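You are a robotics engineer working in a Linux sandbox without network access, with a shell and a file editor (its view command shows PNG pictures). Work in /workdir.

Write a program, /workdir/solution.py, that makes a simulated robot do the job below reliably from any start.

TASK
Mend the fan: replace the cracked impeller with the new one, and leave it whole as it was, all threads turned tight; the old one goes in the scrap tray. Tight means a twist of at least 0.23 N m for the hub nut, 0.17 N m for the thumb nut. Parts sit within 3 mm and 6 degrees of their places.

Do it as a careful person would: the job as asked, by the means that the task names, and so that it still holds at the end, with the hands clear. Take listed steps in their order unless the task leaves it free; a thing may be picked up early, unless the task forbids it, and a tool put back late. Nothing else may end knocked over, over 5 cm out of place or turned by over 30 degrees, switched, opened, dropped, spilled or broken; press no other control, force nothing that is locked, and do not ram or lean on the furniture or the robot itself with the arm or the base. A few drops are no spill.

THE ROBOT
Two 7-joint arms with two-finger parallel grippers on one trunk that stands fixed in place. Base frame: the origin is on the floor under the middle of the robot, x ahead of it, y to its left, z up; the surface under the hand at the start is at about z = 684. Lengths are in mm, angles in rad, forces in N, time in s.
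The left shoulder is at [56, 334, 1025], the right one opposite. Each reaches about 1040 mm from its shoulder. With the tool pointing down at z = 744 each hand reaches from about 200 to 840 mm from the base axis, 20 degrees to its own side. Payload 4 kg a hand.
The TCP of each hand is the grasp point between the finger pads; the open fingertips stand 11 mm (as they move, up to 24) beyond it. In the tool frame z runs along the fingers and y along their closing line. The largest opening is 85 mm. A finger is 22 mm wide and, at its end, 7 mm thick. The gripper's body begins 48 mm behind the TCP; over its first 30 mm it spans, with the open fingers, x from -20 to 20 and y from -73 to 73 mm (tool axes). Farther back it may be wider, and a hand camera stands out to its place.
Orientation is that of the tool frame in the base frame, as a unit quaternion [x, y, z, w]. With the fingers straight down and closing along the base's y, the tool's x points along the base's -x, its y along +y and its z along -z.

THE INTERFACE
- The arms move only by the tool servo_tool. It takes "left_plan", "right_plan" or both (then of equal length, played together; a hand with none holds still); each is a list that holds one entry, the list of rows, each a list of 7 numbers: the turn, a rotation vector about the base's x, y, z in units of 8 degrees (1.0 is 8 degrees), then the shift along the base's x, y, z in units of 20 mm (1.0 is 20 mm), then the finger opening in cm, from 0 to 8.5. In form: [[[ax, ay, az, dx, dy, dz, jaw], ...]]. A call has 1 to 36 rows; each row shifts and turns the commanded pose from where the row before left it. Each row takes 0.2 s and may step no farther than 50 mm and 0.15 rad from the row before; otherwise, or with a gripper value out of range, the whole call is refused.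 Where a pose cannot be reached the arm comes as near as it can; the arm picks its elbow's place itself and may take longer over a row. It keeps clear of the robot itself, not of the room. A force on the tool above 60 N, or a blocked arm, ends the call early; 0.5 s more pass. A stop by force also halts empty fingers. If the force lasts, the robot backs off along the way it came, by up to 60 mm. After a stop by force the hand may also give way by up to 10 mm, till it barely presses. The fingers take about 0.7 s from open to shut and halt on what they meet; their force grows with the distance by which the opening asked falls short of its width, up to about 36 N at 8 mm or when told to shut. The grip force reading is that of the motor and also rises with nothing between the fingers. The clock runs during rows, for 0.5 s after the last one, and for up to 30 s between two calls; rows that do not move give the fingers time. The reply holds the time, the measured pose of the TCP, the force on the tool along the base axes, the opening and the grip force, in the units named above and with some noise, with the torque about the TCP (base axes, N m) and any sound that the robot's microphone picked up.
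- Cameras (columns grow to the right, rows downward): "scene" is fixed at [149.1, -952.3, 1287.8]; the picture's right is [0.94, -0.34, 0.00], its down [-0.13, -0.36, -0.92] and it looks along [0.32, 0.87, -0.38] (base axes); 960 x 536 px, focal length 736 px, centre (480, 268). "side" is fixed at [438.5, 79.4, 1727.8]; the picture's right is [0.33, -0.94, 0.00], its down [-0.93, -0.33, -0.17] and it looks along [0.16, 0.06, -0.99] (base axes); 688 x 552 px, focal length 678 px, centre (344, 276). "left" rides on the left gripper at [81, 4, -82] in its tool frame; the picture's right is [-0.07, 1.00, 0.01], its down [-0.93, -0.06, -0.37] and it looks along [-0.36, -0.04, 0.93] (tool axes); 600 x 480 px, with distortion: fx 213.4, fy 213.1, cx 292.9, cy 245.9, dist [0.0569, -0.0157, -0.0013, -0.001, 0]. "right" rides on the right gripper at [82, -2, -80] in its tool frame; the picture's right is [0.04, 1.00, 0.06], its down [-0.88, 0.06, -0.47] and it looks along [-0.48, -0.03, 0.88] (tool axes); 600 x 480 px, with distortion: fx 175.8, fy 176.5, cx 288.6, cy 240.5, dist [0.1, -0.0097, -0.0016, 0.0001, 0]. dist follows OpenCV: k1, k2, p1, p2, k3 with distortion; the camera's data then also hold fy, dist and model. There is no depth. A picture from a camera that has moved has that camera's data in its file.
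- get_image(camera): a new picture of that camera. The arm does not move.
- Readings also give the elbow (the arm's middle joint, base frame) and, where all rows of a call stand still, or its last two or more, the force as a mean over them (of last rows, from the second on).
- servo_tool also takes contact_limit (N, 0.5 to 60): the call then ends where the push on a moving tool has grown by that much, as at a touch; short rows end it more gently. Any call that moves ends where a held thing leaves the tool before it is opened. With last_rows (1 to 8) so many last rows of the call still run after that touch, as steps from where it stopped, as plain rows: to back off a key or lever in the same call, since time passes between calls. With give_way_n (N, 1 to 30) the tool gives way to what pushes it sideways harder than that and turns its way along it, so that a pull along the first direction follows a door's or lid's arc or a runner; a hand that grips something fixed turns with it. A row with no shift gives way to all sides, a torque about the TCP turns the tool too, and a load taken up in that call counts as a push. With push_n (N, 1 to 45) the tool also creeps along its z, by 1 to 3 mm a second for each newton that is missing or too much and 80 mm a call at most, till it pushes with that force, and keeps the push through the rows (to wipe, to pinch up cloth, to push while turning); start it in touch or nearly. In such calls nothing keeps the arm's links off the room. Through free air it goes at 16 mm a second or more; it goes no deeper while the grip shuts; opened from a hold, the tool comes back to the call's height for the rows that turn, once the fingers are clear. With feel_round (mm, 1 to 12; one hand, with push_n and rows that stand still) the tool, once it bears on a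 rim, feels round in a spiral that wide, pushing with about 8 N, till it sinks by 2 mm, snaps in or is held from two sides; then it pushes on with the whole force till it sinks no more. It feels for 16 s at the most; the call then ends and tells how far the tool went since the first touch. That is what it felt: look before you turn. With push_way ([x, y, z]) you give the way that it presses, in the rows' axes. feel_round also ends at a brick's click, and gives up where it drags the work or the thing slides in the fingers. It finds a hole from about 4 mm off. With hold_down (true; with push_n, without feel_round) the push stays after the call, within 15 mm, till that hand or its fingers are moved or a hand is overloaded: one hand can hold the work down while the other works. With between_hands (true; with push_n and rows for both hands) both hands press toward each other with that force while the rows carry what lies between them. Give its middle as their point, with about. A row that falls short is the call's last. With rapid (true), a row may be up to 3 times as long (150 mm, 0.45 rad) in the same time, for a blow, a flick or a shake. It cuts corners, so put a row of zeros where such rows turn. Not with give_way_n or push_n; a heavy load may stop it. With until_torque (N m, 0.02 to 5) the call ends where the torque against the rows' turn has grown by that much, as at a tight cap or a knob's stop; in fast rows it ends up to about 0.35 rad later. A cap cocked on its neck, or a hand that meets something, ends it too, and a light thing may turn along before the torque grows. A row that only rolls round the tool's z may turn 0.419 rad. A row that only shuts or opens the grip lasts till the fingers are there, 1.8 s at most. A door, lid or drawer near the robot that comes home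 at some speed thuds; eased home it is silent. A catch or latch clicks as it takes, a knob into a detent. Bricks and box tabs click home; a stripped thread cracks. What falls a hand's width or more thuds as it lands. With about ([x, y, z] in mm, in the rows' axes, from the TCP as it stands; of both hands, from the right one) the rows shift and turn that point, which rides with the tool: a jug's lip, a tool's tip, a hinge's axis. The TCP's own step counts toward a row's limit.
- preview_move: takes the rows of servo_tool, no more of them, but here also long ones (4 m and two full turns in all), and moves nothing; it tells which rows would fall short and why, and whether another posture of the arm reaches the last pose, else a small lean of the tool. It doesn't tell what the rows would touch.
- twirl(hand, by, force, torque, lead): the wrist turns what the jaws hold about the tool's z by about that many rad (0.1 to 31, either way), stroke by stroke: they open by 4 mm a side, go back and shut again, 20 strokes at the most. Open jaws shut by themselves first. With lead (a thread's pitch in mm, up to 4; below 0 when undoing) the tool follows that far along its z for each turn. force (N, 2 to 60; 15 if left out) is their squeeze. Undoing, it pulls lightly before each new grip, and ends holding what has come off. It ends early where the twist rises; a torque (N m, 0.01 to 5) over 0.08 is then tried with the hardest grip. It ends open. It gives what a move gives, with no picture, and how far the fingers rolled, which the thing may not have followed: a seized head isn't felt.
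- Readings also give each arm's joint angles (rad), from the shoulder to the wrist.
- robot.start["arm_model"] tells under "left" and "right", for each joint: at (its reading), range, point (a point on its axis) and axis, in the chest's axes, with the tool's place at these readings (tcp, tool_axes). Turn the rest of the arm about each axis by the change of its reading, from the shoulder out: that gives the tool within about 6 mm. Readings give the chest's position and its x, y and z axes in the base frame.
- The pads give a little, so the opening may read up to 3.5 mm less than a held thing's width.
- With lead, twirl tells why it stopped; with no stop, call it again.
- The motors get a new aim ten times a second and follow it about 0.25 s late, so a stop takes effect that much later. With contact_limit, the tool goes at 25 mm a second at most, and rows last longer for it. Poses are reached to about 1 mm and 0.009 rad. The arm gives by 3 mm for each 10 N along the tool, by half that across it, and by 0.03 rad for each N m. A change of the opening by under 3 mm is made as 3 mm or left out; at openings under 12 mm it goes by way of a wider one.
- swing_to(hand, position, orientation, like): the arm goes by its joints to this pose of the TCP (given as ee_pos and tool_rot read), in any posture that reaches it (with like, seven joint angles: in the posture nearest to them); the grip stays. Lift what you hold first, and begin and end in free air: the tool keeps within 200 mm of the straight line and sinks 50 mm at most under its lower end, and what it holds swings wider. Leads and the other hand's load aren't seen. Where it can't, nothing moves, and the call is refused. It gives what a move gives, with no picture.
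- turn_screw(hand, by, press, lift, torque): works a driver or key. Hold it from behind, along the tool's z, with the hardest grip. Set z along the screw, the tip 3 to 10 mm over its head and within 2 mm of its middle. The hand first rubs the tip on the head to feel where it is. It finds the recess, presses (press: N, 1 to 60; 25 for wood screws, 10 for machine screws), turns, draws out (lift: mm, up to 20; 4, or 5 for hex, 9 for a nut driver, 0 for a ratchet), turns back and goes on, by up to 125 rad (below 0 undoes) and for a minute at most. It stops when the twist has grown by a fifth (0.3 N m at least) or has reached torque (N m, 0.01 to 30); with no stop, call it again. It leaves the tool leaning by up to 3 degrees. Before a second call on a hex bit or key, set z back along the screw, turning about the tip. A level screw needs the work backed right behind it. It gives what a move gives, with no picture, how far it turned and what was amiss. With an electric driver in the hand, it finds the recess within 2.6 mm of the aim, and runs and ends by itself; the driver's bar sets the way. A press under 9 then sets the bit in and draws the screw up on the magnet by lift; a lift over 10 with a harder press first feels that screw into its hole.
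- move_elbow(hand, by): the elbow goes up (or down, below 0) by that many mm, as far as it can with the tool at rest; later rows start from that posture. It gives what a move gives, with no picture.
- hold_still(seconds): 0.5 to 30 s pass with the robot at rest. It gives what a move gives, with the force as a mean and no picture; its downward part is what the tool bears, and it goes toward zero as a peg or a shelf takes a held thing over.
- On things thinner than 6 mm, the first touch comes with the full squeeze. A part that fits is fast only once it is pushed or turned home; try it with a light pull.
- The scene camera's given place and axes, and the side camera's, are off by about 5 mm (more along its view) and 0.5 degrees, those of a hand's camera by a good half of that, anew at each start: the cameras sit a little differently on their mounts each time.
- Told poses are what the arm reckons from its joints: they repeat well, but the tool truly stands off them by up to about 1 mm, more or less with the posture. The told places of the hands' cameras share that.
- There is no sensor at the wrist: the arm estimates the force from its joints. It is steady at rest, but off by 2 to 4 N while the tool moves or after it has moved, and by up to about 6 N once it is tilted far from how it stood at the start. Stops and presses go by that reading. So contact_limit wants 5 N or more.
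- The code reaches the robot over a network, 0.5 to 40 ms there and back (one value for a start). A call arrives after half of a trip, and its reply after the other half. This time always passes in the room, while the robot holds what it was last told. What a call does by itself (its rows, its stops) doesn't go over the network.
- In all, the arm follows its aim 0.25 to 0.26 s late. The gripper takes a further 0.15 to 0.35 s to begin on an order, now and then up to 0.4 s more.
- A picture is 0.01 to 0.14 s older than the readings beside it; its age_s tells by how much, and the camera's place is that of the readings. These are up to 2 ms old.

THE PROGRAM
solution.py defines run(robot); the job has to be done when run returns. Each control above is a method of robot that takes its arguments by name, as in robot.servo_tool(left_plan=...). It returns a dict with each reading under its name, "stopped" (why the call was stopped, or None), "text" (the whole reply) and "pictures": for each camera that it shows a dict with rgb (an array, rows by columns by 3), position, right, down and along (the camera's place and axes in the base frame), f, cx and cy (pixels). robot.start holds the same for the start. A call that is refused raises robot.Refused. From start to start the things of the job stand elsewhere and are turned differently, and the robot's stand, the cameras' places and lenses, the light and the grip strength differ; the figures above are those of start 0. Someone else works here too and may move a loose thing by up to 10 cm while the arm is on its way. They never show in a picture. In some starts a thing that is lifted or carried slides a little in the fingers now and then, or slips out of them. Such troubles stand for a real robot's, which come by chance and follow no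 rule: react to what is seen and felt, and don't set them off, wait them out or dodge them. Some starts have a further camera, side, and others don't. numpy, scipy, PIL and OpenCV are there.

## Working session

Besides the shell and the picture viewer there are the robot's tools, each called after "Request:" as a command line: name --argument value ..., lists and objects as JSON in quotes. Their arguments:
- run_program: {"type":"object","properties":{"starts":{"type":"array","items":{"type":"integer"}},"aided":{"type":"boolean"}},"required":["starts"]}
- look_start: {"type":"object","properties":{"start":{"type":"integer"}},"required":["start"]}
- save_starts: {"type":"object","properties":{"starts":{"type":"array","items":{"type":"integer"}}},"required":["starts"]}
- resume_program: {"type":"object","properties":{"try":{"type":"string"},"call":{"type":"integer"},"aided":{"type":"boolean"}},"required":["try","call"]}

Start 0 reads:
time_s: 0.0
left_ee_pos: [457.4, 292.6, 1073.1]
left_tool_rot: [0.001, 1.0, 0.002, 0.0]
left_ft_force: [0.0, -0.2, -0.1]
left_moment: [0.05, 0.01, 0.0]
left_width: 85.2
left_gripper_force: 0.1
left_joint angles: [-0.74, 0.508, -1.335, 1.499, 0.496, 1.522, 2.552]
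left_elbow: [200.1, 471.9, 1396.0]
right_ee_pos: [513.7, -176.2, 990.8]
right_tool_rot: [0.0, 1.0, 0.0, 0.0]
right_ft_force: [0.0, 0.0, 0.0]
right_moment: [0.0, 0.01, -0.01]
right_width: 85.2
right_gripper_force: 0.0
right_joint angles: [-0.152, 0.574, -0.799, 1.438, 0.414, 1.304, 2.464]
right_elbow: [281.0, -371.1, 1380.9]
chest position: [-0.1, -0.1, 1024.8]
chest axes: [[1.0, 0.0, 0.0], [0.0, 1.0, 0.0], [0.0, 0.0, 1.0]]
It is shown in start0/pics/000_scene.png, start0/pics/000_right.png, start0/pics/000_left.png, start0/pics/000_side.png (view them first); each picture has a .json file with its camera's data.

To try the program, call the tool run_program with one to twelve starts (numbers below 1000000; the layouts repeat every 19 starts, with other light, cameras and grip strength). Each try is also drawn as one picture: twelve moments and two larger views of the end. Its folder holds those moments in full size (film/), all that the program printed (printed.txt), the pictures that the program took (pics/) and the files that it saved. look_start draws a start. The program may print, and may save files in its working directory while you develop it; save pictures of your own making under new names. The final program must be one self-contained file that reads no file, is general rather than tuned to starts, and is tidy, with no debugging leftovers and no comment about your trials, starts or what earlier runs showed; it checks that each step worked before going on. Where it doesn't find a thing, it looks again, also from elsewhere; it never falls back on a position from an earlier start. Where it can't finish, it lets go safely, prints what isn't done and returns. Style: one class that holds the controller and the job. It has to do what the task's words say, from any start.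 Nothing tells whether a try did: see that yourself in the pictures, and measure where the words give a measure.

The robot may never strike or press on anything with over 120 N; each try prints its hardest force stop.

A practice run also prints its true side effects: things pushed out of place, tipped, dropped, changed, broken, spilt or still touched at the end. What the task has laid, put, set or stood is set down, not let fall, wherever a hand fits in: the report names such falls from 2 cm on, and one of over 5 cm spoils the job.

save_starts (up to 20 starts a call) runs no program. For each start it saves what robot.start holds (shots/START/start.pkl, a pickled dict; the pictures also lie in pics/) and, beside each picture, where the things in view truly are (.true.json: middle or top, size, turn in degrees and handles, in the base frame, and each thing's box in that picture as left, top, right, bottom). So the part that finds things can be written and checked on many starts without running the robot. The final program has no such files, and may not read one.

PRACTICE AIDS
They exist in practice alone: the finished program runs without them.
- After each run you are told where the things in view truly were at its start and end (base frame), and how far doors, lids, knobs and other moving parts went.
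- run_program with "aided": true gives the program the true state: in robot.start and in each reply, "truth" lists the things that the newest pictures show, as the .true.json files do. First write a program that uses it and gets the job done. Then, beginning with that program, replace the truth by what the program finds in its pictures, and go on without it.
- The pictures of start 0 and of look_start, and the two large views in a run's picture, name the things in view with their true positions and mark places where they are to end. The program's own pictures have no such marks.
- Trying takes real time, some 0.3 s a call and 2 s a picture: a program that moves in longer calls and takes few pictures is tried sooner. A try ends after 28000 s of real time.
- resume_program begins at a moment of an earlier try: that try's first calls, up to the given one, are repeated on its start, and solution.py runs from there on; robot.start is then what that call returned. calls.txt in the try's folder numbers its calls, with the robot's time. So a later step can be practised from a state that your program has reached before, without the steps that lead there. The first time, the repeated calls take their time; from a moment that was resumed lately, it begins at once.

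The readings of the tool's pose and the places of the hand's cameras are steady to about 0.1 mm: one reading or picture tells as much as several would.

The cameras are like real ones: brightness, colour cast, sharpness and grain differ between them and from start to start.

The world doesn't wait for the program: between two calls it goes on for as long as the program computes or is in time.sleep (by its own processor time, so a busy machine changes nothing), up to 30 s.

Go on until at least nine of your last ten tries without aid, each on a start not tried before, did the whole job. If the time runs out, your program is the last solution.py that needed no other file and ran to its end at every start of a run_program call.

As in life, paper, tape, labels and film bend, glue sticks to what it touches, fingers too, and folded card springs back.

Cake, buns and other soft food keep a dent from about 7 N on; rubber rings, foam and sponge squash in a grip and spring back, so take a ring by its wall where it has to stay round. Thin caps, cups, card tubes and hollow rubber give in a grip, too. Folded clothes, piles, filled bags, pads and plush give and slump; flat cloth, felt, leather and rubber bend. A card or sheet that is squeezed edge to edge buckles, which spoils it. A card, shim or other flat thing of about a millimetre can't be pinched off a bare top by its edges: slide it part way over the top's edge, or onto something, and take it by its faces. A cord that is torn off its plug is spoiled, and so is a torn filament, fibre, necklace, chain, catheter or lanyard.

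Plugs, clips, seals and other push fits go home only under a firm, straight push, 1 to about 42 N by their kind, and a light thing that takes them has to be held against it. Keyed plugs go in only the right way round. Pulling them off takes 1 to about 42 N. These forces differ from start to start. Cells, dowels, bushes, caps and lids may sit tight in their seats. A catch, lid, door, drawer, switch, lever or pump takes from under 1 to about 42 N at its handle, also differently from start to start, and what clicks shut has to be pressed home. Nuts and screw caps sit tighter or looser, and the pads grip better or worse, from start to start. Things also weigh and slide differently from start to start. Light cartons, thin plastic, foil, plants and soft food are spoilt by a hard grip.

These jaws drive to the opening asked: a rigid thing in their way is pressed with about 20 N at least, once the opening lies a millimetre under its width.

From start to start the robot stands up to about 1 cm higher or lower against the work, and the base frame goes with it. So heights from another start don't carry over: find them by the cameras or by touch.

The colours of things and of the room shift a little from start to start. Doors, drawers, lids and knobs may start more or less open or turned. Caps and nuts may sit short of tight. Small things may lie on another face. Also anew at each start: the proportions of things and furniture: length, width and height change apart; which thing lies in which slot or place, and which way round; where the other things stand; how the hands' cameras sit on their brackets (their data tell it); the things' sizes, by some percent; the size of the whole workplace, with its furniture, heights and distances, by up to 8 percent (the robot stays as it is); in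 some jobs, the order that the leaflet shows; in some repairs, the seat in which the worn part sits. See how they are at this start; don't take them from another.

```bash
cd /workdir; ls -laR . | head -50; cat start0/pics/*.json; nproc; python3 -c "import cv2, scipy, numpy; print(cv2.__version__, scipy.__version__, numpy.__version__)"
```

```text
.:
total 16
drwxr-xr-x  4 agent agent 4096 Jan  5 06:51 .
drwxr-xr-x 22 root  root  4096 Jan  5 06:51 ..
drwxr-xr-x  2 agent agent 4096 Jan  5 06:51 pics
drwxr-xr-x  3 agent agent 4096 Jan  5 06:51 start0

./pics:
total 8
drwxr-xr-x 2 agent agent 4096 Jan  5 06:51 .
drwxr-xr-x 4 agent agent 4096 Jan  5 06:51 ..

./start0:
total 12
drwxr-xr-x 3 agent agent 4096 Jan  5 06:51 .
drwxr-xr-x 4 agent agent 4096 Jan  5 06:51 ..
drwxr-xr-x 2 agent agent 4096 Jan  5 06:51 pics

./start0/pics:
total 1840
drwxr-xr-x 2 agent agent   4096 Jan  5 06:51 .
drwxr-xr-x 3 agent agent   4096 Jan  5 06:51 ..
-rw-r--r-- 1 agent agent    273 Jan  1  1970 000_left.json
-rw-r--r-- 1 agent agent 437137 Jan  1  1970 000_left.png
-rw-r--r-- 1 agent agent    275 Jan  1  1970 000_right.json
-rw-r--r-- 1 agent agent 378892 Jan  1  1970 000_right.png
-rw-r--r-- 1 agent agent    196 Jan  1  1970 000_scene.json
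-rw-r--r-- 1 agent agent 557000 Jan  1  1970 000_scene.png
-rw-r--r-- 1 agent agent    194 Jan  1  1970 000_side.json
-rw-r--r-- 1 agent agent 482798 Jan  1  1970 000_side.png
{"position": [375.7, 294.9, 1154.5], "right": [0.0766, 0.997, -0.0082], "down": [0.9282, -0.0683, 0.366], "along": [0.3643, -0.0356, -0.9306], "f": 213.4, "cx": 292.9, "cy": 245.9, "fy": 213.1, "dist": [0.0569, -0.0157, -0.0013, -0.001, 0], "model": "radial", "age_s": 0.1}{"position": [430.4, -179.0, 1070.7], "right": [-0.0353, 0.9977, -0.0585], "down": [0.8784, 0.0589, 0.4743], "along": [0.4766, -0.0347, -0.8784], "f": 175.8, "cx": 288.6, "cy": 240.5, "fy": 176.5, "dist": [0.1, -0.0097, -0.0016, 0.0001, 0], "model": "radial", "age_s": 0.079}{"position": [149.1, -952.3, 1287.8], "right": [0.9396, -0.3422, 0.0], "down": [-0.1302, -0.3574, -0.9248], "along": [0.3164, 0.869, -0.3804], "f": 736.3, "cx": 480.0, "cy": 268.0, "age_s": 0.104}{"position": [438.5, 79.4, 1727.8], "right": [0.3324, -0.9431, 0.0], "down": [-0.9296, -0.3277, -0.169], "along": [0.1594, 0.0562, -0.9856], "f": 678.0, "cx": 344.0, "cy": 276.0, "age_s": 0.097}2
4.12.0 1.16.1 2.3.5
```

View /workdir/start0/pics/000_scene.png

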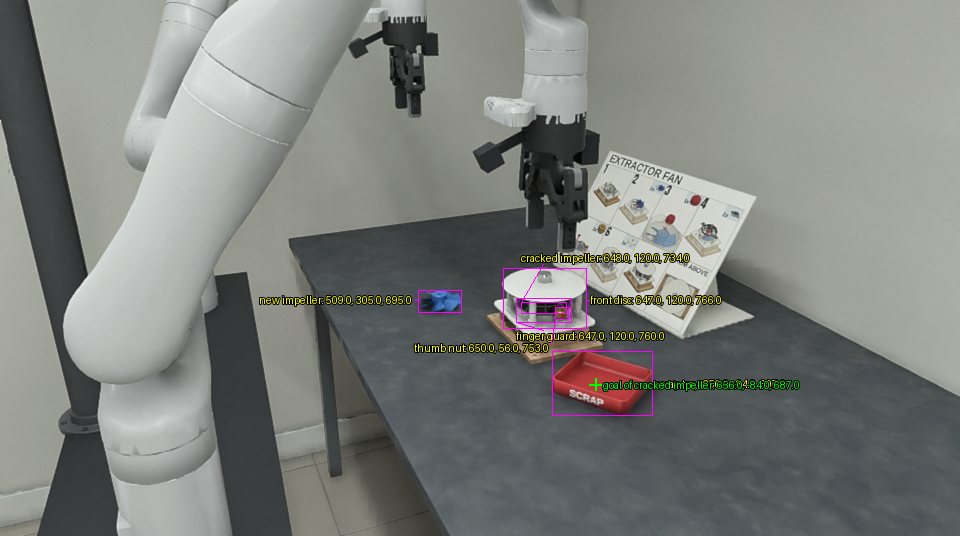

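View /workdir/start0/pics/000_right.png

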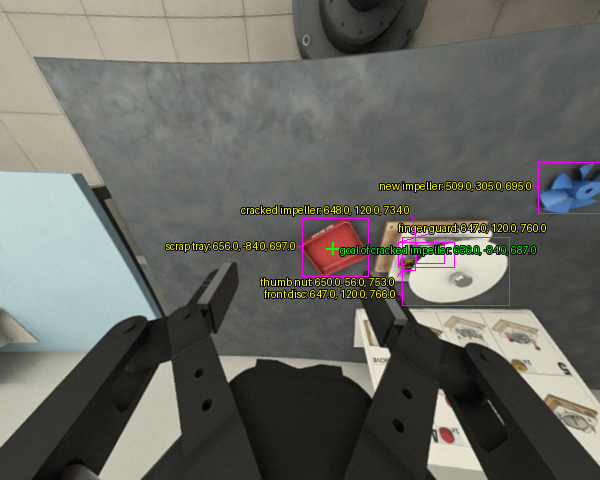

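View /workdir/start0/pics/000_left.png

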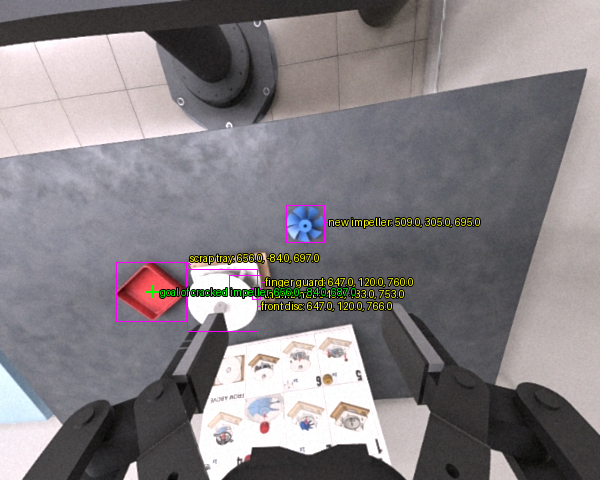

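View /workdir/start0/pics/000_side.png

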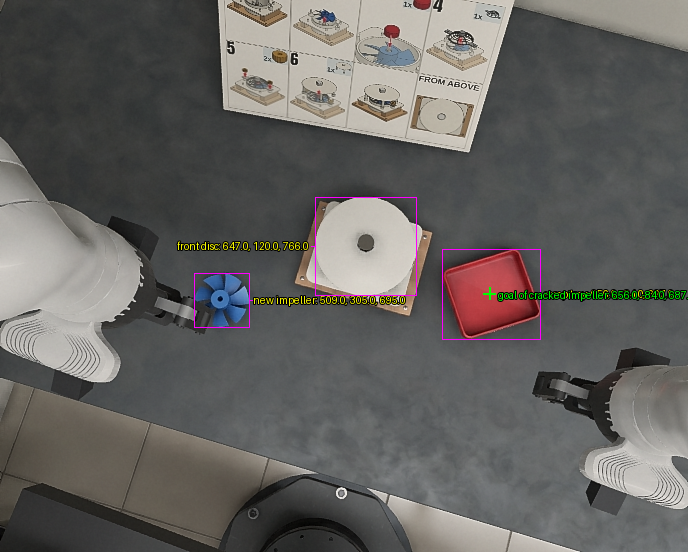

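Request:
save_starts --starts '[0,1,2,3,4,5,6,7,8,9,10,11,12,13,14,15,16,17,18]'

```text
shots/0: start.pkl, pics/000_scene.true.json, pics/000_right.true.json, pics/000_left.true.json, pics/000_side.true.json
shots/1: start.pkl, pics/000_scene.true.json, pics/000_right.true.json, pics/000_left.true.json, pics/000_side.true.json
shots/2: start.pkl, pics/000_scene.true.json, pics/000_right.true.json, pics/000_left.true.json, pics/000_side.true.json
shots/3: start.pkl, pics/000_scene.true.json, pics/000_right.true.json, pics/000_left.true.json, pics/000_side.true.json
shots/4: start.pkl, pics/000_scene.true.json, pics/000_right.true.json, pics/000_left.true.json, pics/000_side.true.json
shots/5: start.pkl, pics/000_scene.true.json, pics/000_right.true.json, pics/000_left.true.json, pics/000_side.true.json
shots/6: start.pkl, pics/000_scene.true.json, pics/000_right.true.json, pics/000_left.true.json, pics/000_side.true.json
shots/7: start.pkl, pics/000_scene.true.json, pics/000_right.true.json, pics/000_left.true.json, pics/000_side.true.json
shots/8: start.pkl, pics/000_scene.true.json, pics/000_right.true.json, pics/000_left.true.json, pics/000_side.true.json
shots/9: start.pkl, pics/000_scene.true.json, pics/000_right.true.json, pics/000_left.true.json, pics/000_side.true.json
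shots/10: start.pkl, pics/000_scene.true.json, pics/000_right.true.json, pics/000_left.true.json, pics/000_side.true.json
shots/11: start.pkl, pics/000_scene.true.json, pics/000_right.true.json, pics/000_left.true.json, pics/000_side.true.json
shots/12: start.pkl, pics/000_scene.true.json, pics/000_right.true.json, pics/000_left.true.json, pics/000_side.true.json
shots/13: start.pkl, pics/000_scene.true.json, pics/000_right.true.json, pics/000_left.true.json, pics/000_side.true.json
shots/14: start.pkl, pics/000_scene.true.json, pics/000_right.true.json, pics/000_left.true.json, pics/000_side.true.json
shots/15: start.pkl, pics/000_scene.true.json, pics/000_right.true.json, pics/000_left.true.json, pics/000_side.true.json
shots/16: start.pkl, pics/000_scene.true.json, pics/000_right.true.json, pics/000_left.true.json, pics/000_side.true.json
shots/17: start.pkl, pics/000_scene.true.json, pics/000_right.true.json, pics/000_left.true.json, pics/000_side.true.json
shots/18: start.pkl, pics/000_scene.true.json, pics/000_right.true.json, pics/000_left.true.json, pics/000_side.true.json
```

```bash
cd /workdir; ls -R shots | head -40; cat shots/0/pics/*scene.true.json
```

```text
shots:
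0
1
10
11
12
13
14
15
16
17
18
2
3
4
5
6
7
8
9

shots/0:
pics
start.pkl

shots/0/pics:
000_left.json
000_left.png
000_left.true.json
000_right.json
000_right.png
000_right.true.json
000_scene.json
000_scene.png
000_scene.true.json
000_side.json
000_side.png
000_side.true.json

shots/1:
{"time_s": 0.0, "things": [{"name": "new impeller", "centre": [509.0, 305.0, 695.0], "size": [83.0, 81.0, 23.0], "yaw": 135.0, "tilt": 0, "foot_top_z": [684.0, 706.0], "box": [418, 290, 461, 312]}, {"name": "finger guard", "centre": [647.0, 120.0, 760.0], "size": [149.0, 96.0, 35.0], "yaw": -87.0, "tilt": 0, "foot_top_z": [743.0, 777.0], "box": [516, 298, 571, 322]}, {"name": "thumb nut", "centre": [643.0, 183.0, 753.0], "size": [20.0, 20.0, 13.0], "yaw": -87.0, "tilt": 0, "foot_top_z": [746.0, 759.0]}, {"name": "thumb nut", "centre": [650.0, 56.0, 753.0], "size": [20.0, 20.0, 13.0], "yaw": -87.0, "tilt": 0, "foot_top_z": [746.0, 759.0], "box": [555, 307, 568, 319]}, {"name": "front disc", "centre": [647.0, 120.0, 766.0], "size": [145.0, 145.0, 74.0], "yaw": -87.0, "tilt": 0, "foot_top_z": [729.0, 803.0], "box": [503, 268, 586, 328]}, {"name": "cracked impeller", "centre": [648.0, 120.0, 734.0], "size": [83.0, 81.0, 23.0], "yaw": -87.0, "tilt": 0, "foot_top_z": [723.0, 745.0], "box": [521, 302, 566, 313]}, {"name": "scrap tray", "top": [656.0, -84.0, 687.0], "size": [118.0, 105.0], "yaw": -53.0}, {"name": "scrap tray", "centre": [656.0, -84.0, 697.0], "size": [124.0, 111.0, 26.0], "yaw": -53.0, "tilt": 0, "foot_top_z": [684.0, 710.0], "box": [552, 351, 652, 415]}]}
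```

```bash
cd /workdir; cat > /tmp/a.py <<'E'
import json,glob,pickle
for s in range(19):
    d={}
    for f in glob.glob(f'shots/{s}/pics/*.true.json'):
        for t in json.load(open(f))['things']:
            t.pop('box',None)
            d[json.dumps(t)]=t
    st=pickle.load(open(f'shots/{s}/start.pkl','rb'))
    print(s, st['left_ee_pos'], st['right_ee_pos'], list(st['pictures']), st['pictures']['scene']['position'], st['chest position'])
    for t in sorted(d.values(),key=lambda t:t['name']):
        if 'centre' in t: print('   ',t['name'],t['centre'],t['size'],t['yaw'],t['tilt'],t['foot_top_z'], {k:v for k,v in t.items() if k not in('name','centre','size','yaw','tilt','foot_top_z')} or '')
print({k:(v if k!='pictures' else 0) for k,v in st.items()})
E
python3 /tmp/a.py
```

```text
0 [457.4, 292.6, 1073.1] [513.7, -176.2, 990.8] ['scene', 'right', 'left', 'side'] [ 149.1 -952.3 1287.8] [-0.1, -0.1, 1024.8]
    cracked impeller [648.0, 120.0, 734.0] [83.0, 81.0, 23.0] -87.0 0 [723.0, 745.0] 
    finger guard [647.0, 120.0, 760.0] [149.0, 96.0, 35.0] -87.0 0 [743.0, 777.0] 
    front disc [647.0, 120.0, 766.0] [145.0, 145.0, 74.0] -87.0 0 [729.0, 803.0] 
    new impeller [509.0, 305.0, 695.0] [83.0, 81.0, 23.0] 135.0 0 [684.0, 706.0] 
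    scrap tray [656.0, -84.0, 697.0] [124.0, 111.0, 26.0] -53.0 0 [684.0, 710.0] 
    thumb nut [643.0, 183.0, 753.0] [20.0, 20.0, 13.0] -87.0 0 [746.0, 759.0] 
    thumb nut [650.0, 56.0, 753.0] [20.0, 20.0, 13.0] -87.0 0 [746.0, 759.0] 
1 [523.2, 146.9, 1017.2] [491.5, -232.0, 1043.9] ['scene', 'right', 'left', 'side'] [-132.4 -679.8  988.4] [0.2, 0.0, 1024.9]
    cracked impeller [519.0, 3.0, 699.0] [82.0, 80.0, 22.0] -90.0 0 [688.0, 710.0] 
    finger guard [518.0, 3.0, 724.0] [148.0, 96.0, 34.0] -90.0 0 [707.0, 741.0] 
    front disc [518.0, 3.0, 730.0] [145.0, 145.0, 72.0] -90.0 0 [694.0, 766.0] 
    hub nut [518.0, 3.0, 717.0] [22.0, 22.0, 14.0] -90.0 0 [710.0, 724.0] 
    leaflet [811.0, 106.0, 763.0] [405.0, 171.0, 227.0] -91.0 0 [649.0, 876.0] 
    new impeller [369.0, -304.0, 660.0] [82.0, 80.0, 22.0] -65.0 0 [649.0, 671.0] 
    scrap tray [510.0, 270.0, 662.0] [123.0, 110.0, 26.0] -107.0 0 [649.0, 675.0] 
    thumb nut [518.0, 67.0, 717.0] [20.0, 20.0, 13.0] -90.0 0 [711.0, 723.0] 
    thumb nut [518.0, -60.0, 717.0] [20.0, 20.0, 13.0] -90.0 0 [711.0, 723.0] 
2 [355.8, 121.7, 1191.0] [429.3, -162.5, 1117.7] ['scene', 'right', 'left', 'side'] [  17.9  755.6 1158. ] [-0.0, -0.2, 1024.7]
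    cracked impeller [538.0, 30.0, 884.0] [95.0, 93.0, 26.0] -87.0 0 [871.0, 897.0] 
    finger guard [537.0, 30.0, 914.0] [171.0, 111.0, 40.0] -87.0 0 [894.0, 934.0] 
    front disc [537.0, 30.0, 920.0] [167.0, 167.0, 85.0] -87.0 0 [878.0, 963.0] 
    hub nut [537.0, 30.0, 905.0] [25.0, 25.0, 16.0] -87.0 0 [897.0, 913.0] 
    new impeller [421.0, -267.0, 839.0] [95.0, 93.0, 26.0] 73.0 0 [826.0, 852.0] 
    scrap tray [469.0, 262.0, 841.0] [143.0, 127.0, 30.0] 131.0 0 [826.0, 856.0] 
    thumb nut [533.0, 103.0, 905.0] [24.0, 24.0, 15.0] -87.0 0 [898.0, 913.0] 
    thumb nut [540.0, -44.0, 905.0] [24.0, 24.0, 15.0] -87.0 0 [898.0, 913.0] 
3 [457.1, 54.0, 1150.6] [287.8, -242.5, 1237.7] ['scene', 'right', 'left', 'side'] [ -215.5 -1159.4  1311.6] [0.1, 0.1, 1024.8]
    cracked impeller [557.0, -148.0, 912.0] [91.0, 89.0, 27.0] -96.0 0 [898.0, 926.0] 
    finger guard [556.0, -148.0, 944.0] [163.0, 105.0, 42.0] -96.0 0 [922.0, 965.0] 
    front disc [556.0, -148.0, 950.0] [159.0, 159.0, 89.0] -96.0 0 [906.0, 995.0] 
    hub nut [556.0, -148.0, 934.0] [24.0, 24.0, 17.0] -96.0 0 [926.0, 943.0] 
    new impeller [478.0, 146.0, 865.0] [91.0, 89.0, 27.0] 162.0 0 [851.0, 878.0] 
    thumb nut [564.0, -78.0, 935.0] [22.0, 22.0, 16.0] -96.0 0 [927.0, 942.0] 
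    thumb nut [549.0, -217.0, 935.0] [22.0, 22.0, 16.0] -96.0 0 [927.0, 942.0] 
4 [433.5, 153.2, 1133.7] [349.5, -140.9, 1203.6] ['scene', 'right', 'left', 'side'] [ 127.6 -711.5 1440.5] [-0.1, 0.1, 1024.7]
    cracked impeller [640.0, 3.0, 867.0] [93.0, 91.0, 29.0] -84.0 0 [853.0, 882.0] 
    finger guard [639.0, 3.0, 900.0] [167.0, 108.0, 44.0] -84.0 0 [878.0, 922.0] 
    front disc [639.0, 3.0, 908.0] [163.0, 163.0, 94.0] -84.0 0 [861.0, 954.0] 
    new impeller [436.0, 120.0, 818.0] [93.0, 91.0, 29.0] -145.0 0 [803.0, 832.0] 
    thumb nut [631.0, 74.0, 891.0] [23.0, 23.0, 17.0] -84.0 0 [883.0, 899.0] 
    thumb nut [646.0, -68.0, 891.0] [23.0, 23.0, 17.0] -84.0 0 [883.0, 899.0] 
5 [377.9, 262.9, 1134.3] [446.3, -113.4, 1131.9] ['scene', 'right', 'left', 'side'] [ -19.7  802.7 1167.1] [0.0, -0.0, 1024.8]
    cracked impeller [551.0, 89.0, 819.0] [93.0, 90.0, 24.0] -90.0 0 [807.0, 831.0] 
    finger guard [550.0, 89.0, 846.0] [167.0, 108.0, 37.0] -90.0 0 [828.0, 865.0] 
    front disc [550.0, 89.0, 852.0] [163.0, 163.0, 78.0] -90.0 0 [813.0, 891.0] 
    hub nut [550.0, 89.0, 838.0] [25.0, 25.0, 15.0] -90.0 0 [831.0, 846.0] 
    new impeller [456.0, -204.0, 777.0] [93.0, 90.0, 24.0] -43.0 0 [765.0, 789.0] 
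    scrap tray [516.0, 394.0, 779.0] [139.0, 124.0, 28.0] 69.0 0 [765.0, 793.0] 
    thumb nut [550.0, 160.0, 838.0] [23.0, 23.0, 14.0] -90.0 0 [831.0, 845.0] 
    thumb nut [549.0, 17.0, 838.0] [23.0, 23.0, 14.0] -90.0 0 [831.0, 845.0] 
6 [528.6, 125.8, 997.5] [490.5, -234.3, 1051.6] ['scene', 'right', 'left', 'side'] [-139.4 -985.3 1101.1] [0.0, 0.1, 1024.8]
    cracked impeller [631.0, -54.0, 749.0] [83.0, 81.0, 22.0] -95.0 0 [738.0, 760.0] 
    finger guard [630.0, -54.0, 774.0] [149.0, 96.0, 34.0] -95.0 0 [757.0, 791.0] 
    front disc [630.0, -54.0, 780.0] [145.0, 145.0, 72.0] -95.0 0 [744.0, 815.0] 
    hub nut [630.0, -54.0, 767.0] [22.0, 22.0, 14.0] -95.0 0 [760.0, 774.0] 
    new impeller [628.0, 253.0, 711.0] [83.0, 81.0, 22.0] -160.0 0 [700.0, 722.0] 
    scrap tray [657.0, -339.0, 712.0] [124.0, 111.0, 25.0] -102.0 0 [700.0, 725.0] 
    thumb nut [635.0, 10.0, 767.0] [21.0, 21.0, 13.0] -95.0 0 [760.0, 773.0] 
    thumb nut [624.0, -117.0, 767.0] [21.0, 21.0, 13.0] -95.0 0 [760.0, 773.0] 
7 [450.1, 93.9, 1103.3] [450.6, -305.2, 1076.9] ['scene', 'right', 'left', 'side'] [ 349.   591.  1534.6] [-0.1, -0.0, 1024.9]
    cracked impeller [561.0, -66.0, 761.0] [82.0, 80.0, 26.0] -92.0 0 [748.0, 774.0] 
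    finger guard [560.0, -66.0, 790.0] [148.0, 96.0, 39.0] -92.0 0 [771.0, 810.0] 
    front disc [560.0, -66.0, 797.0] [145.0, 145.0, 84.0] -92.0 0 [755.0, 839.0] 
    new impeller [708.0, 284.0, 716.0] [82.0, 80.0, 26.0] 82.0 0 [704.0, 729.0] 
    scrap tray [586.0, -438.0, 718.0] [123.0, 110.0, 30.0] -85.0 0 [704.0, 733.0] 
    thumb nut [562.0, -3.0, 782.0] [20.0, 20.0, 15.0] -92.0 0 [774.0, 789.0] 
    thumb nut [558.0, -130.0, 782.0] [20.0, 20.0, 15.0] -92.0 0 [774.0, 789.0] 
8 [539.0, 70.1, 1060.5] [485.5, -347.1, 1037.4] ['scene', 'right', 'left', 'side'] [  -40.2 -1079.3  1121.8] [-0.0, -0.2, 1024.7]
    cracked impeller [572.0, -91.0, 773.0] [88.0, 86.0, 26.0] -92.0 0 [760.0, 786.0] 
    finger guard [571.0, -91.0, 803.0] [159.0, 103.0, 40.0] -92.0 0 [783.0, 824.0] 
    front disc [571.0, -91.0, 810.0] [155.0, 155.0, 86.0] -92.0 0 [767.0, 853.0] 
    hub nut [571.0, -91.0, 795.0] [24.0, 24.0, 17.0] -92.0 0 [786.0, 803.0] 
    new impeller [632.0, -314.0, 728.0] [88.0, 86.0, 26.0] -3.0 0 [714.0, 741.0] 
    scrap tray [530.0, 151.0, 730.0] [132.0, 118.0, 30.0] 23.0 0 [714.0, 745.0] 
    thumb nut [573.0, -23.0, 795.0] [22.0, 22.0, 15.0] -92.0 0 [787.0, 802.0] 
    thumb nut [569.0, -159.0, 795.0] [22.0, 22.0, 15.0] -92.0 0 [787.0, 802.0] 
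9 [458.4, 39.4, 1160.1] [384.5, -253.4, 1165.2] ['scene', 'right', 'left', 'side'] [ 246.  -893.9 1205.6] [0.0, 0.1, 1024.8]
    cracked impeller [672.0, -136.0, 848.0] [93.0, 90.0, 28.0] -95.0 0 [834.0, 862.0] 
    finger guard [671.0, -136.0, 881.0] [167.0, 108.0, 44.0] -95.0 0 [859.0, 903.0] 
    front disc [671.0, -136.0, 888.0] [163.0, 163.0, 93.0] -95.0 0 [841.0, 935.0] 
    hub nut [671.0, -136.0, 871.0] [25.0, 25.0, 18.0] -95.0 0 [862.0, 880.0] 
    new impeller [565.0, -403.0, 799.0] [93.0, 90.0, 28.0] 141.0 0 [784.0, 813.0] 
    scrap tray [671.0, 78.0, 801.0] [139.0, 124.0, 33.0] -117.0 0 [784.0, 817.0] 
    thumb nut [678.0, -65.0, 871.0] [23.0, 23.0, 16.0] -95.0 0 [863.0, 880.0] 
    thumb nut [665.0, -207.0, 871.0] [23.0, 23.0, 16.0] -95.0 0 [863.0, 880.0] 
10 [520.7, 156.1, 1036.2] [519.8, -356.6, 1025.3] ['scene', 'right', 'left', 'side'] [ -64.7 -852.3 1035.1] [0.1, 0.1, 1025.0]
    cracked impeller [521.0, -95.0, 702.0] [81.0, 79.0, 21.0] -92.0 0 [691.0, 712.0] 
    finger guard [520.0, -95.0, 726.0] [146.0, 94.0, 33.0] -92.0 0 [710.0, 743.0] 
    front disc [520.0, -95.0, 732.0] [143.0, 143.0, 70.0] -92.0 0 [697.0, 767.0] 
    hub nut [520.0, -95.0, 719.0] [22.0, 22.0, 14.0] -92.0 0 [712.0, 726.0] 
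    new impeller [526.0, -432.0, 665.0] [81.0, 79.0, 21.0] -93.0 0 [654.0, 675.0] 
    scrap tray [399.0, 276.0, 666.0] [122.0, 109.0, 25.0] -12.0 0 [654.0, 679.0] 
    thumb nut [523.0, -33.0, 719.0] [20.0, 20.0, 12.0] -92.0 0 [713.0, 725.0] 
    thumb nut [518.0, -158.0, 719.0] [20.0, 20.0, 12.0] -92.0 0 [713.0, 725.0] 
11 [399.9, 225.9, 1146.5] [356.5, -120.2, 1152.4] ['scene', 'right', 'left', 'side'] [ -87.5 -905.6 1598.2] [-0.2, -0.2, 1024.7]
    cracked impeller [573.0, 52.0, 865.0] [89.0, 87.0, 27.0] -93.0 0 [851.0, 879.0] 
    finger guard [572.0, 52.0, 896.0] [160.0, 104.0, 42.0] -93.0 0 [875.0, 917.0] 
    front disc [572.0, 52.0, 903.0] [157.0, 157.0, 89.0] -93.0 0 [859.0, 948.0] 
    new impeller [456.0, -267.0, 818.0] [89.0, 87.0, 27.0] -45.0 0 [804.0, 831.0] 
    scrap tray [664.0, 237.0, 820.0] [134.0, 119.0, 31.0] -16.0 0 [804.0, 836.0] 
    thumb nut [576.0, 120.0, 887.0] [22.0, 22.0, 16.0] -93.0 0 [880.0, 895.0] 
    thumb nut [567.0, -17.0, 887.0] [22.0, 22.0, 16.0] -93.0 0 [880.0, 895.0] 
12 [538.3, 74.5, 1062.8] [385.1, -251.8, 1150.7] ['scene', 'right', 'left', 'side'] [  34.8 -794.7 1249.7] [0.1, 0.1, 1025.0]
    cracked impeller [564.0, -96.0, 799.0] [81.0, 79.0, 24.0] -91.0 0 [787.0, 811.0] 
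    finger guard [563.0, -96.0, 827.0] [145.0, 94.0, 38.0] -91.0 0 [808.0, 846.0] 
    front disc [563.0, -96.0, 833.0] [142.0, 142.0, 80.0] -91.0 0 [794.0, 873.0] 
    leaflet [880.0, 10.0, 869.0] [386.0, 192.0, 249.0] -91.0 0 [745.0, 993.0] 
    new impeller [426.0, -5.0, 757.0] [81.0, 79.0, 24.0] -105.0 0 [745.0, 769.0] 
    scrap tray [588.0, -281.0, 759.0] [121.0, 108.0, 28.0] -126.0 0 [745.0, 773.0] 
    thumb nut [564.0, -34.0, 819.0] [20.0, 20.0, 14.0] -91.0 0 [812.0, 826.0] 
    thumb nut [562.0, -158.0, 819.0] [20.0, 20.0, 14.0] -91.0 0 [812.0, 826.0] 
13 [521.2, 154.4, 976.3] [573.0, -265.2, 971.1] ['scene', 'right', 'left', 'side'] [ 135.9 -797.3 1154.1] [-0.0, 0.1, 1024.7]
    cracked impeller [602.0, -1.0, 669.0] [85.0, 83.0, 22.0] -91.0 0 [658.0, 679.0] 
    finger guard [601.0, -1.0, 694.0] [153.0, 99.0, 34.0] -91.0 0 [677.0, 711.0] 
    front disc [601.0, -1.0, 699.0] [149.0, 149.0, 72.0] -91.0 0 [664.0, 735.0] 
    new impeller [523.0, -357.0, 631.0] [85.0, 83.0, 22.0] -128.0 0 [620.0, 642.0] 
    scrap tray [541.0, 364.0, 632.0] [128.0, 114.0, 25.0] -52.0 0 [620.0, 645.0] 
    thumb nut [603.0, 64.0, 687.0] [21.0, 21.0, 13.0] -91.0 0 [680.0, 693.0] 
    thumb nut [600.0, -67.0, 687.0] [21.0, 21.0, 13.0] -91.0 0 [680.0, 693.0] 
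14 [387.4, 246.9, 1150.2] [366.8, -81.8, 1158.7] ['scene', 'right', 'left', 'side'] [ 109.9  679.7 1122.6] [-0.1, -0.3, 1025.0]
    cracked impeller [544.0, 88.0, 859.0] [90.0, 88.0, 26.0] -84.0 0 [847.0, 872.0] 
    finger guard [543.0, 88.0, 889.0] [162.0, 105.0, 40.0] -84.0 0 [869.0, 909.0] 
    front disc [543.0, 88.0, 896.0] [159.0, 159.0, 84.0] -84.0 0 [854.0, 938.0] 
    hub nut [543.0, 88.0, 881.0] [24.0, 24.0, 16.0] -84.0 0 [872.0, 889.0] 
    new impeller [568.0, 248.0, 815.0] [90.0, 88.0, 26.0] -24.0 0 [802.0, 828.0] 
    thumb nut [536.0, 157.0, 881.0] [22.0, 22.0, 15.0] -84.0 0 [873.0, 888.0] 
    thumb nut [551.0, 19.0, 881.0] [22.0, 22.0, 15.0] -84.0 0 [873.0, 888.0] 
15 [533.9, 375.5, 970.8] [537.1, -82.2, 971.0] ['scene', 'right', 'left', 'side'] [  -8.6 -914.2 1062.2] [0.1, 0.0, 1024.8]
    cracked impeller [590.0, 109.0, 706.0] [86.0, 83.0, 23.0] -86.0 0 [694.0, 718.0] 
    finger guard [589.0, 109.0, 733.0] [154.0, 99.0, 36.0] -86.0 0 [715.0, 751.0] 
    front disc [589.0, 109.0, 739.0] [150.0, 150.0, 76.0] -86.0 0 [701.0, 777.0] 
    hub nut [589.0, 109.0, 725.0] [23.0, 23.0, 15.0] -86.0 0 [718.0, 733.0] 
    leaflet [831.0, 62.0, 771.0] [424.0, 183.0, 234.0] -79.0 0 [654.0, 888.0] 
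    new impeller [627.0, -147.0, 666.0] [86.0, 83.0, 23.0] 52.0 0 [654.0, 677.0] 
    scrap tray [603.0, 328.0, 667.0] [128.0, 114.0, 27.0] -114.0 0 [654.0, 681.0] 
    thumb nut [585.0, 175.0, 725.0] [21.0, 21.0, 13.0] -86.0 0 [719.0, 732.0] 
    thumb nut [594.0, 43.0, 725.0] [21.0, 21.0, 13.0] -86.0 0 [719.0, 732.0] 
16 [507.0, 196.2, 1013.7] [500.2, -213.0, 999.8] ['scene', 'right', 'left', 'side'] [   62.  -1053.3  1176. ] [0.1, -0.1, 1025.1]
    cracked impeller [615.0, 36.0, 740.0] [82.0, 80.0, 22.0] -91.0 0 [729.0, 752.0] 
    finger guard [614.0, 36.0, 766.0] [148.0, 95.0, 35.0] -91.0 0 [749.0, 784.0] 
    front disc [614.0, 36.0, 772.0] [144.0, 144.0, 73.0] -91.0 0 [735.0, 809.0] 
    hub nut [614.0, 36.0, 759.0] [22.0, 22.0, 14.0] -91.0 0 [752.0, 766.0] 
    leaflet [836.0, -82.0, 803.0] [385.0, 177.0, 226.0] -90.0 0 [690.0, 916.0] 
    new impeller [577.0, 214.0, 702.0] [82.0, 80.0, 22.0] 94.0 0 [690.0, 713.0] 
    scrap tray [455.0, -137.0, 703.0] [123.0, 110.0, 26.0] -73.0 0 [690.0, 716.0] 
    thumb nut [615.0, 99.0, 759.0] [20.0, 20.0, 13.0] -91.0 0 [752.0, 765.0] 
    thumb nut [614.0, -27.0, 759.0] [20.0, 20.0, 13.0] -91.0 0 [752.0, 765.0] 
17 [442.9, 314.9, 1095.2] [434.5, -151.7, 1107.9] ['scene', 'right', 'left', 'side'] [ 145.9 -611.2 1275.8] [-0.1, 0.2, 1024.7]
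    cracked impeller [571.0, 93.0, 793.0] [88.0, 86.0, 24.0] -84.0 0 [781.0, 805.0] 
    finger guard [570.0, 93.0, 820.0] [158.0, 102.0, 36.0] -84.0 0 [802.0, 838.0] 
    front disc [570.0, 93.0, 826.0] [154.0, 154.0, 77.0] -84.0 0 [787.0, 865.0] 
    new impeller [526.0, 390.0, 752.0] [88.0, 86.0, 24.0] -120.0 0 [740.0, 764.0] 
    scrap tray [600.0, -147.0, 754.0] [131.0, 117.0, 27.0] -127.0 0 [740.0, 767.0] 
    thumb nut [563.0, 160.0, 812.0] [22.0, 22.0, 14.0] -84.0 0 [805.0, 819.0] 
    thumb nut [577.0, 26.0, 812.0] [22.0, 22.0, 14.0] -84.0 0 [805.0, 819.0] 
18 [375.8, -8.5, 999.9] [511.3, -529.2, 951.1] ['scene', 'right', 'left', 'side'] [ 137.2 -724.6 1502.5] [0.1, 0.0, 1024.8]
    cracked impeller [460.0, -131.0, 707.0] [87.0, 85.0, 22.0] -97.0 0 [696.0, 718.0] 
    finger guard [459.0, -130.0, 733.0] [156.0, 101.0, 34.0] -97.0 0 [716.0, 750.0] 
    front disc [459.0, -130.0, 739.0] [152.0, 152.0, 73.0] -97.0 0 [702.0, 775.0] 
    new impeller [505.0, 27.0, 668.0] [87.0, 85.0, 22.0] -177.0 0 [657.0, 680.0] 
    scrap tray [345.0, -426.0, 670.0] [130.0, 116.0, 26.0] -40.0 0 [657.0, 683.0] 
    thumb nut [467.0, -64.0, 726.0] [22.0, 22.0, 13.0] -97.0 0 [719.0, 732.0] 
    thumb nut [451.0, -197.0, 726.0] [22.0, 22.0, 13.0] -97.0 0 [719.0, 732.0] 
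{'stopped': None, 'text': 'time_s: 0.0\nleft_ee_pos: [375.8, -8.5, 999.9]\nleft_tool_rot: [0.0, 1.0, 0.0, 0.0]\nleft_ft_force: [-0.3, 0.9, -0.8]\nleft_moment: [-0.13, -0.05, 0.01]\nleft_width: 85.3\nleft_gripper_force: 0.2\nleft_joint angles: [0.859, 0.403, 0.061, 1.497, -0.024, 1.243, 2.346]\nleft_elbow: [172.1, 208.0, 1411.8]\nright_ee_pos: [511.3, -529.2, 951.1]\nright_tool_rot: [0.0, 1.0, 0.0, -0.001]\nright_ft_force: [0.2, -0.1, 0.0]\nright_moment: [0.0, 0.03, 0.01]\nright_width: 85.3\nright_gripper_force: 0.0\nright_joint angles: [-0.028, 0.564, 0.632, 1.497, -0.346, 1.196, -2.426]\nright_elbow: [287.9, -343.0, 1378.0]\nchest position: [0.1, 0.0, 1024.8]\nchest axes: [[1.0, 0.0, 0.0], [0.0, 1.0, 0.0], [0.0, 0.0, 1.0]]', 'time_s': 0.0, 'left_ee_pos': [375.8, -8.5, 999.9], 'left_tool_rot': [0.0, 1.0, 0.0, 0.0], 'left_ft_force': [-0.3, 0.9, -0.8], 'left_moment': [-0.13, -0.05, 0.01], 'left_width': 85.3, 'left_gripper_force': 0.2, 'left_joint angles': [0.859, 0.403, 0.061, 1.497, -0.024, 1.243, 2.346], 'left_elbow': [172.1, 208.0, 1411.8], 'right_ee_pos': [511.3, -529.2, 951.1], 'right_tool_rot': [0.0, 1.0, 0.0, -0.001], 'right_ft_force': [0.2, -0.1, 0.0], 'right_moment': [0.0, 0.03, 0.01], 'right_width': 85.3, 'right_gripper_force': 0.0, 'right_joint angles': [-0.028, 0.564, 0.632, 1.497, -0.346, 1.196, -2.426], 'right_elbow': [287.9, -343.0, 1378.0], 'chest position': [0.1, 0.0, 1024.8], 'chest axes': [[1.0, 0.0, 0.0], [0.0, 1.0, 0.0], [0.0, 0.0, 1.0]], 'pictures': 0, 'arm_model': {'left': {'at': [0.85783, 0.40387, 0.06039, 1.49732, -0.02496, 1.24198, 2.3466], 'range': [[-3.05433, 3.05433], [-2.19911, 2.19911], [-3.05433, 3.05433], [0.03491, 2.53073], [-3.05433, 3.05433], [-2.04204, 2.04204], [-3.05433, 3.05433]], 'point': [[60.0, 330.0, -128.4], [64.1, 333.5, 0.0],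 [123.0, 275.1, 193.4], [172.5, 208.2, 386.7], [306.1, 63.1, 319.1], [376.2, -8.6, 284.8], [376.0, -8.5, 117.4]], 'axis': [[0.0, 0.0, -1.0], [0.7564, 0.6541, 0.0], [0.2571, -0.2973, 0.9195], [0.7188, 0.6948, 0.0237], [0.6631, -0.6749, -0.3238], [0.7133, 0.7008, 0.0001], [-0.0005, 0.0008, -1.0]], 'slides': [False, False, False, False, False, False, False], 'tcp': [375.9, -8.4, -24.7], 'tool_axes': [[-1.0, -0.0008, 0.0005], [-0.0008, 1.0, 0.0008], [-0.0005, 0.0008, -1.0]]}, 'right': {'at': [-0.02862, 0.56392, 0.63198, 1.49784, -0.34592, 1.1952, -2.42653], 'range': [[-3.05433, 3.05433], [-2.19911, 2.19911], [-3.05433, 3.05433], [0.03491, 2.53073], [-3.05433, 3.05433], [-2.04204, 2.04204], [-3.05433, 3.05433]], 'point': [[60.0, -330.0, -128.4], [59.8, -335.4, 0.0], [172.1, -345.0, 177.8], [287.8, -343.1, 353.6], [437.4, -465.1, 274.8], [511.9, -529.6, 235.7], [511.7, -529.3, 68.3]], 'axis': [[0.0, 0.0, 1.0], [0.0286, 0.9996, 0.0], [-0.5343, 0.0153, -0.8451], [0.5222, 0.7922, -0.3158], [-0.7019, 0.6095, 0.3686], [0.6555, 0.7552, -0.0006], [0.0018, -0.0008, 1.0]], 'slides': [False, False, False, False, False, False, False], 'tcp': [511.5, -529.2, -73.8], 'tool_axes': [[-1.0, -0.0001, 0.0018], [-0.0001, 1.0, 0.0008], [-0.0018, 0.0008, -1.0]]}}}
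```

```bash
cd /workdir; mkdir -p v; cat > mont.py <<'E'
import sys,cv2,numpy as np
def mont(files,out,cols=3,scale=1.0,crop=None,labels=None):
    ims=[]
    for i,f in enumerate(files):
        im=cv2.imread(f) if isinstance(f,str) else f.copy()
        if crop: im=im[crop[1]:crop[3],crop[0]:crop[2]]
        im=cv2.resize(im,None,fx=scale,fy=scale,interpolation=cv2.INTER_CUBIC if scale>1 else cv2.INTER_AREA)
        cv2.putText(im,str(labels[i]) if labels else (f[-40:] if isinstance(f,str) else str(i)),(3,14),0,0.45,(0,255,255),1)
        ims.append(im)
    h=max(i.shape[0] for i in ims);w=max(i.shape[1] for i in ims)
    rows=(len(ims)+cols-1)//cols
    M=np.zeros((rows*h,cols*w,3),np.uint8)
    for k,i in enumerate(ims):
        M[k//cols*h:k//cols*h+i.shape[0],k%cols*w:k%cols*w+i.shape[1]]=i
    cv2.imwrite(out,M)
if __name__=='__main__':
    mont(sys.argv[4:],sys.argv[1],int(sys.argv[2]),float(sys.argv[3]))
E
python3 mont.py v/a.png 3 0.65 shots/{1,2,3,4,5,6,7,8,9}/pics/000_scene.png
python3 mont.py v/b.png 3 0.85 shots/{1,2,3,4,5,6,7,8,9}/pics/000_side.png
```

```text
(no output)
```

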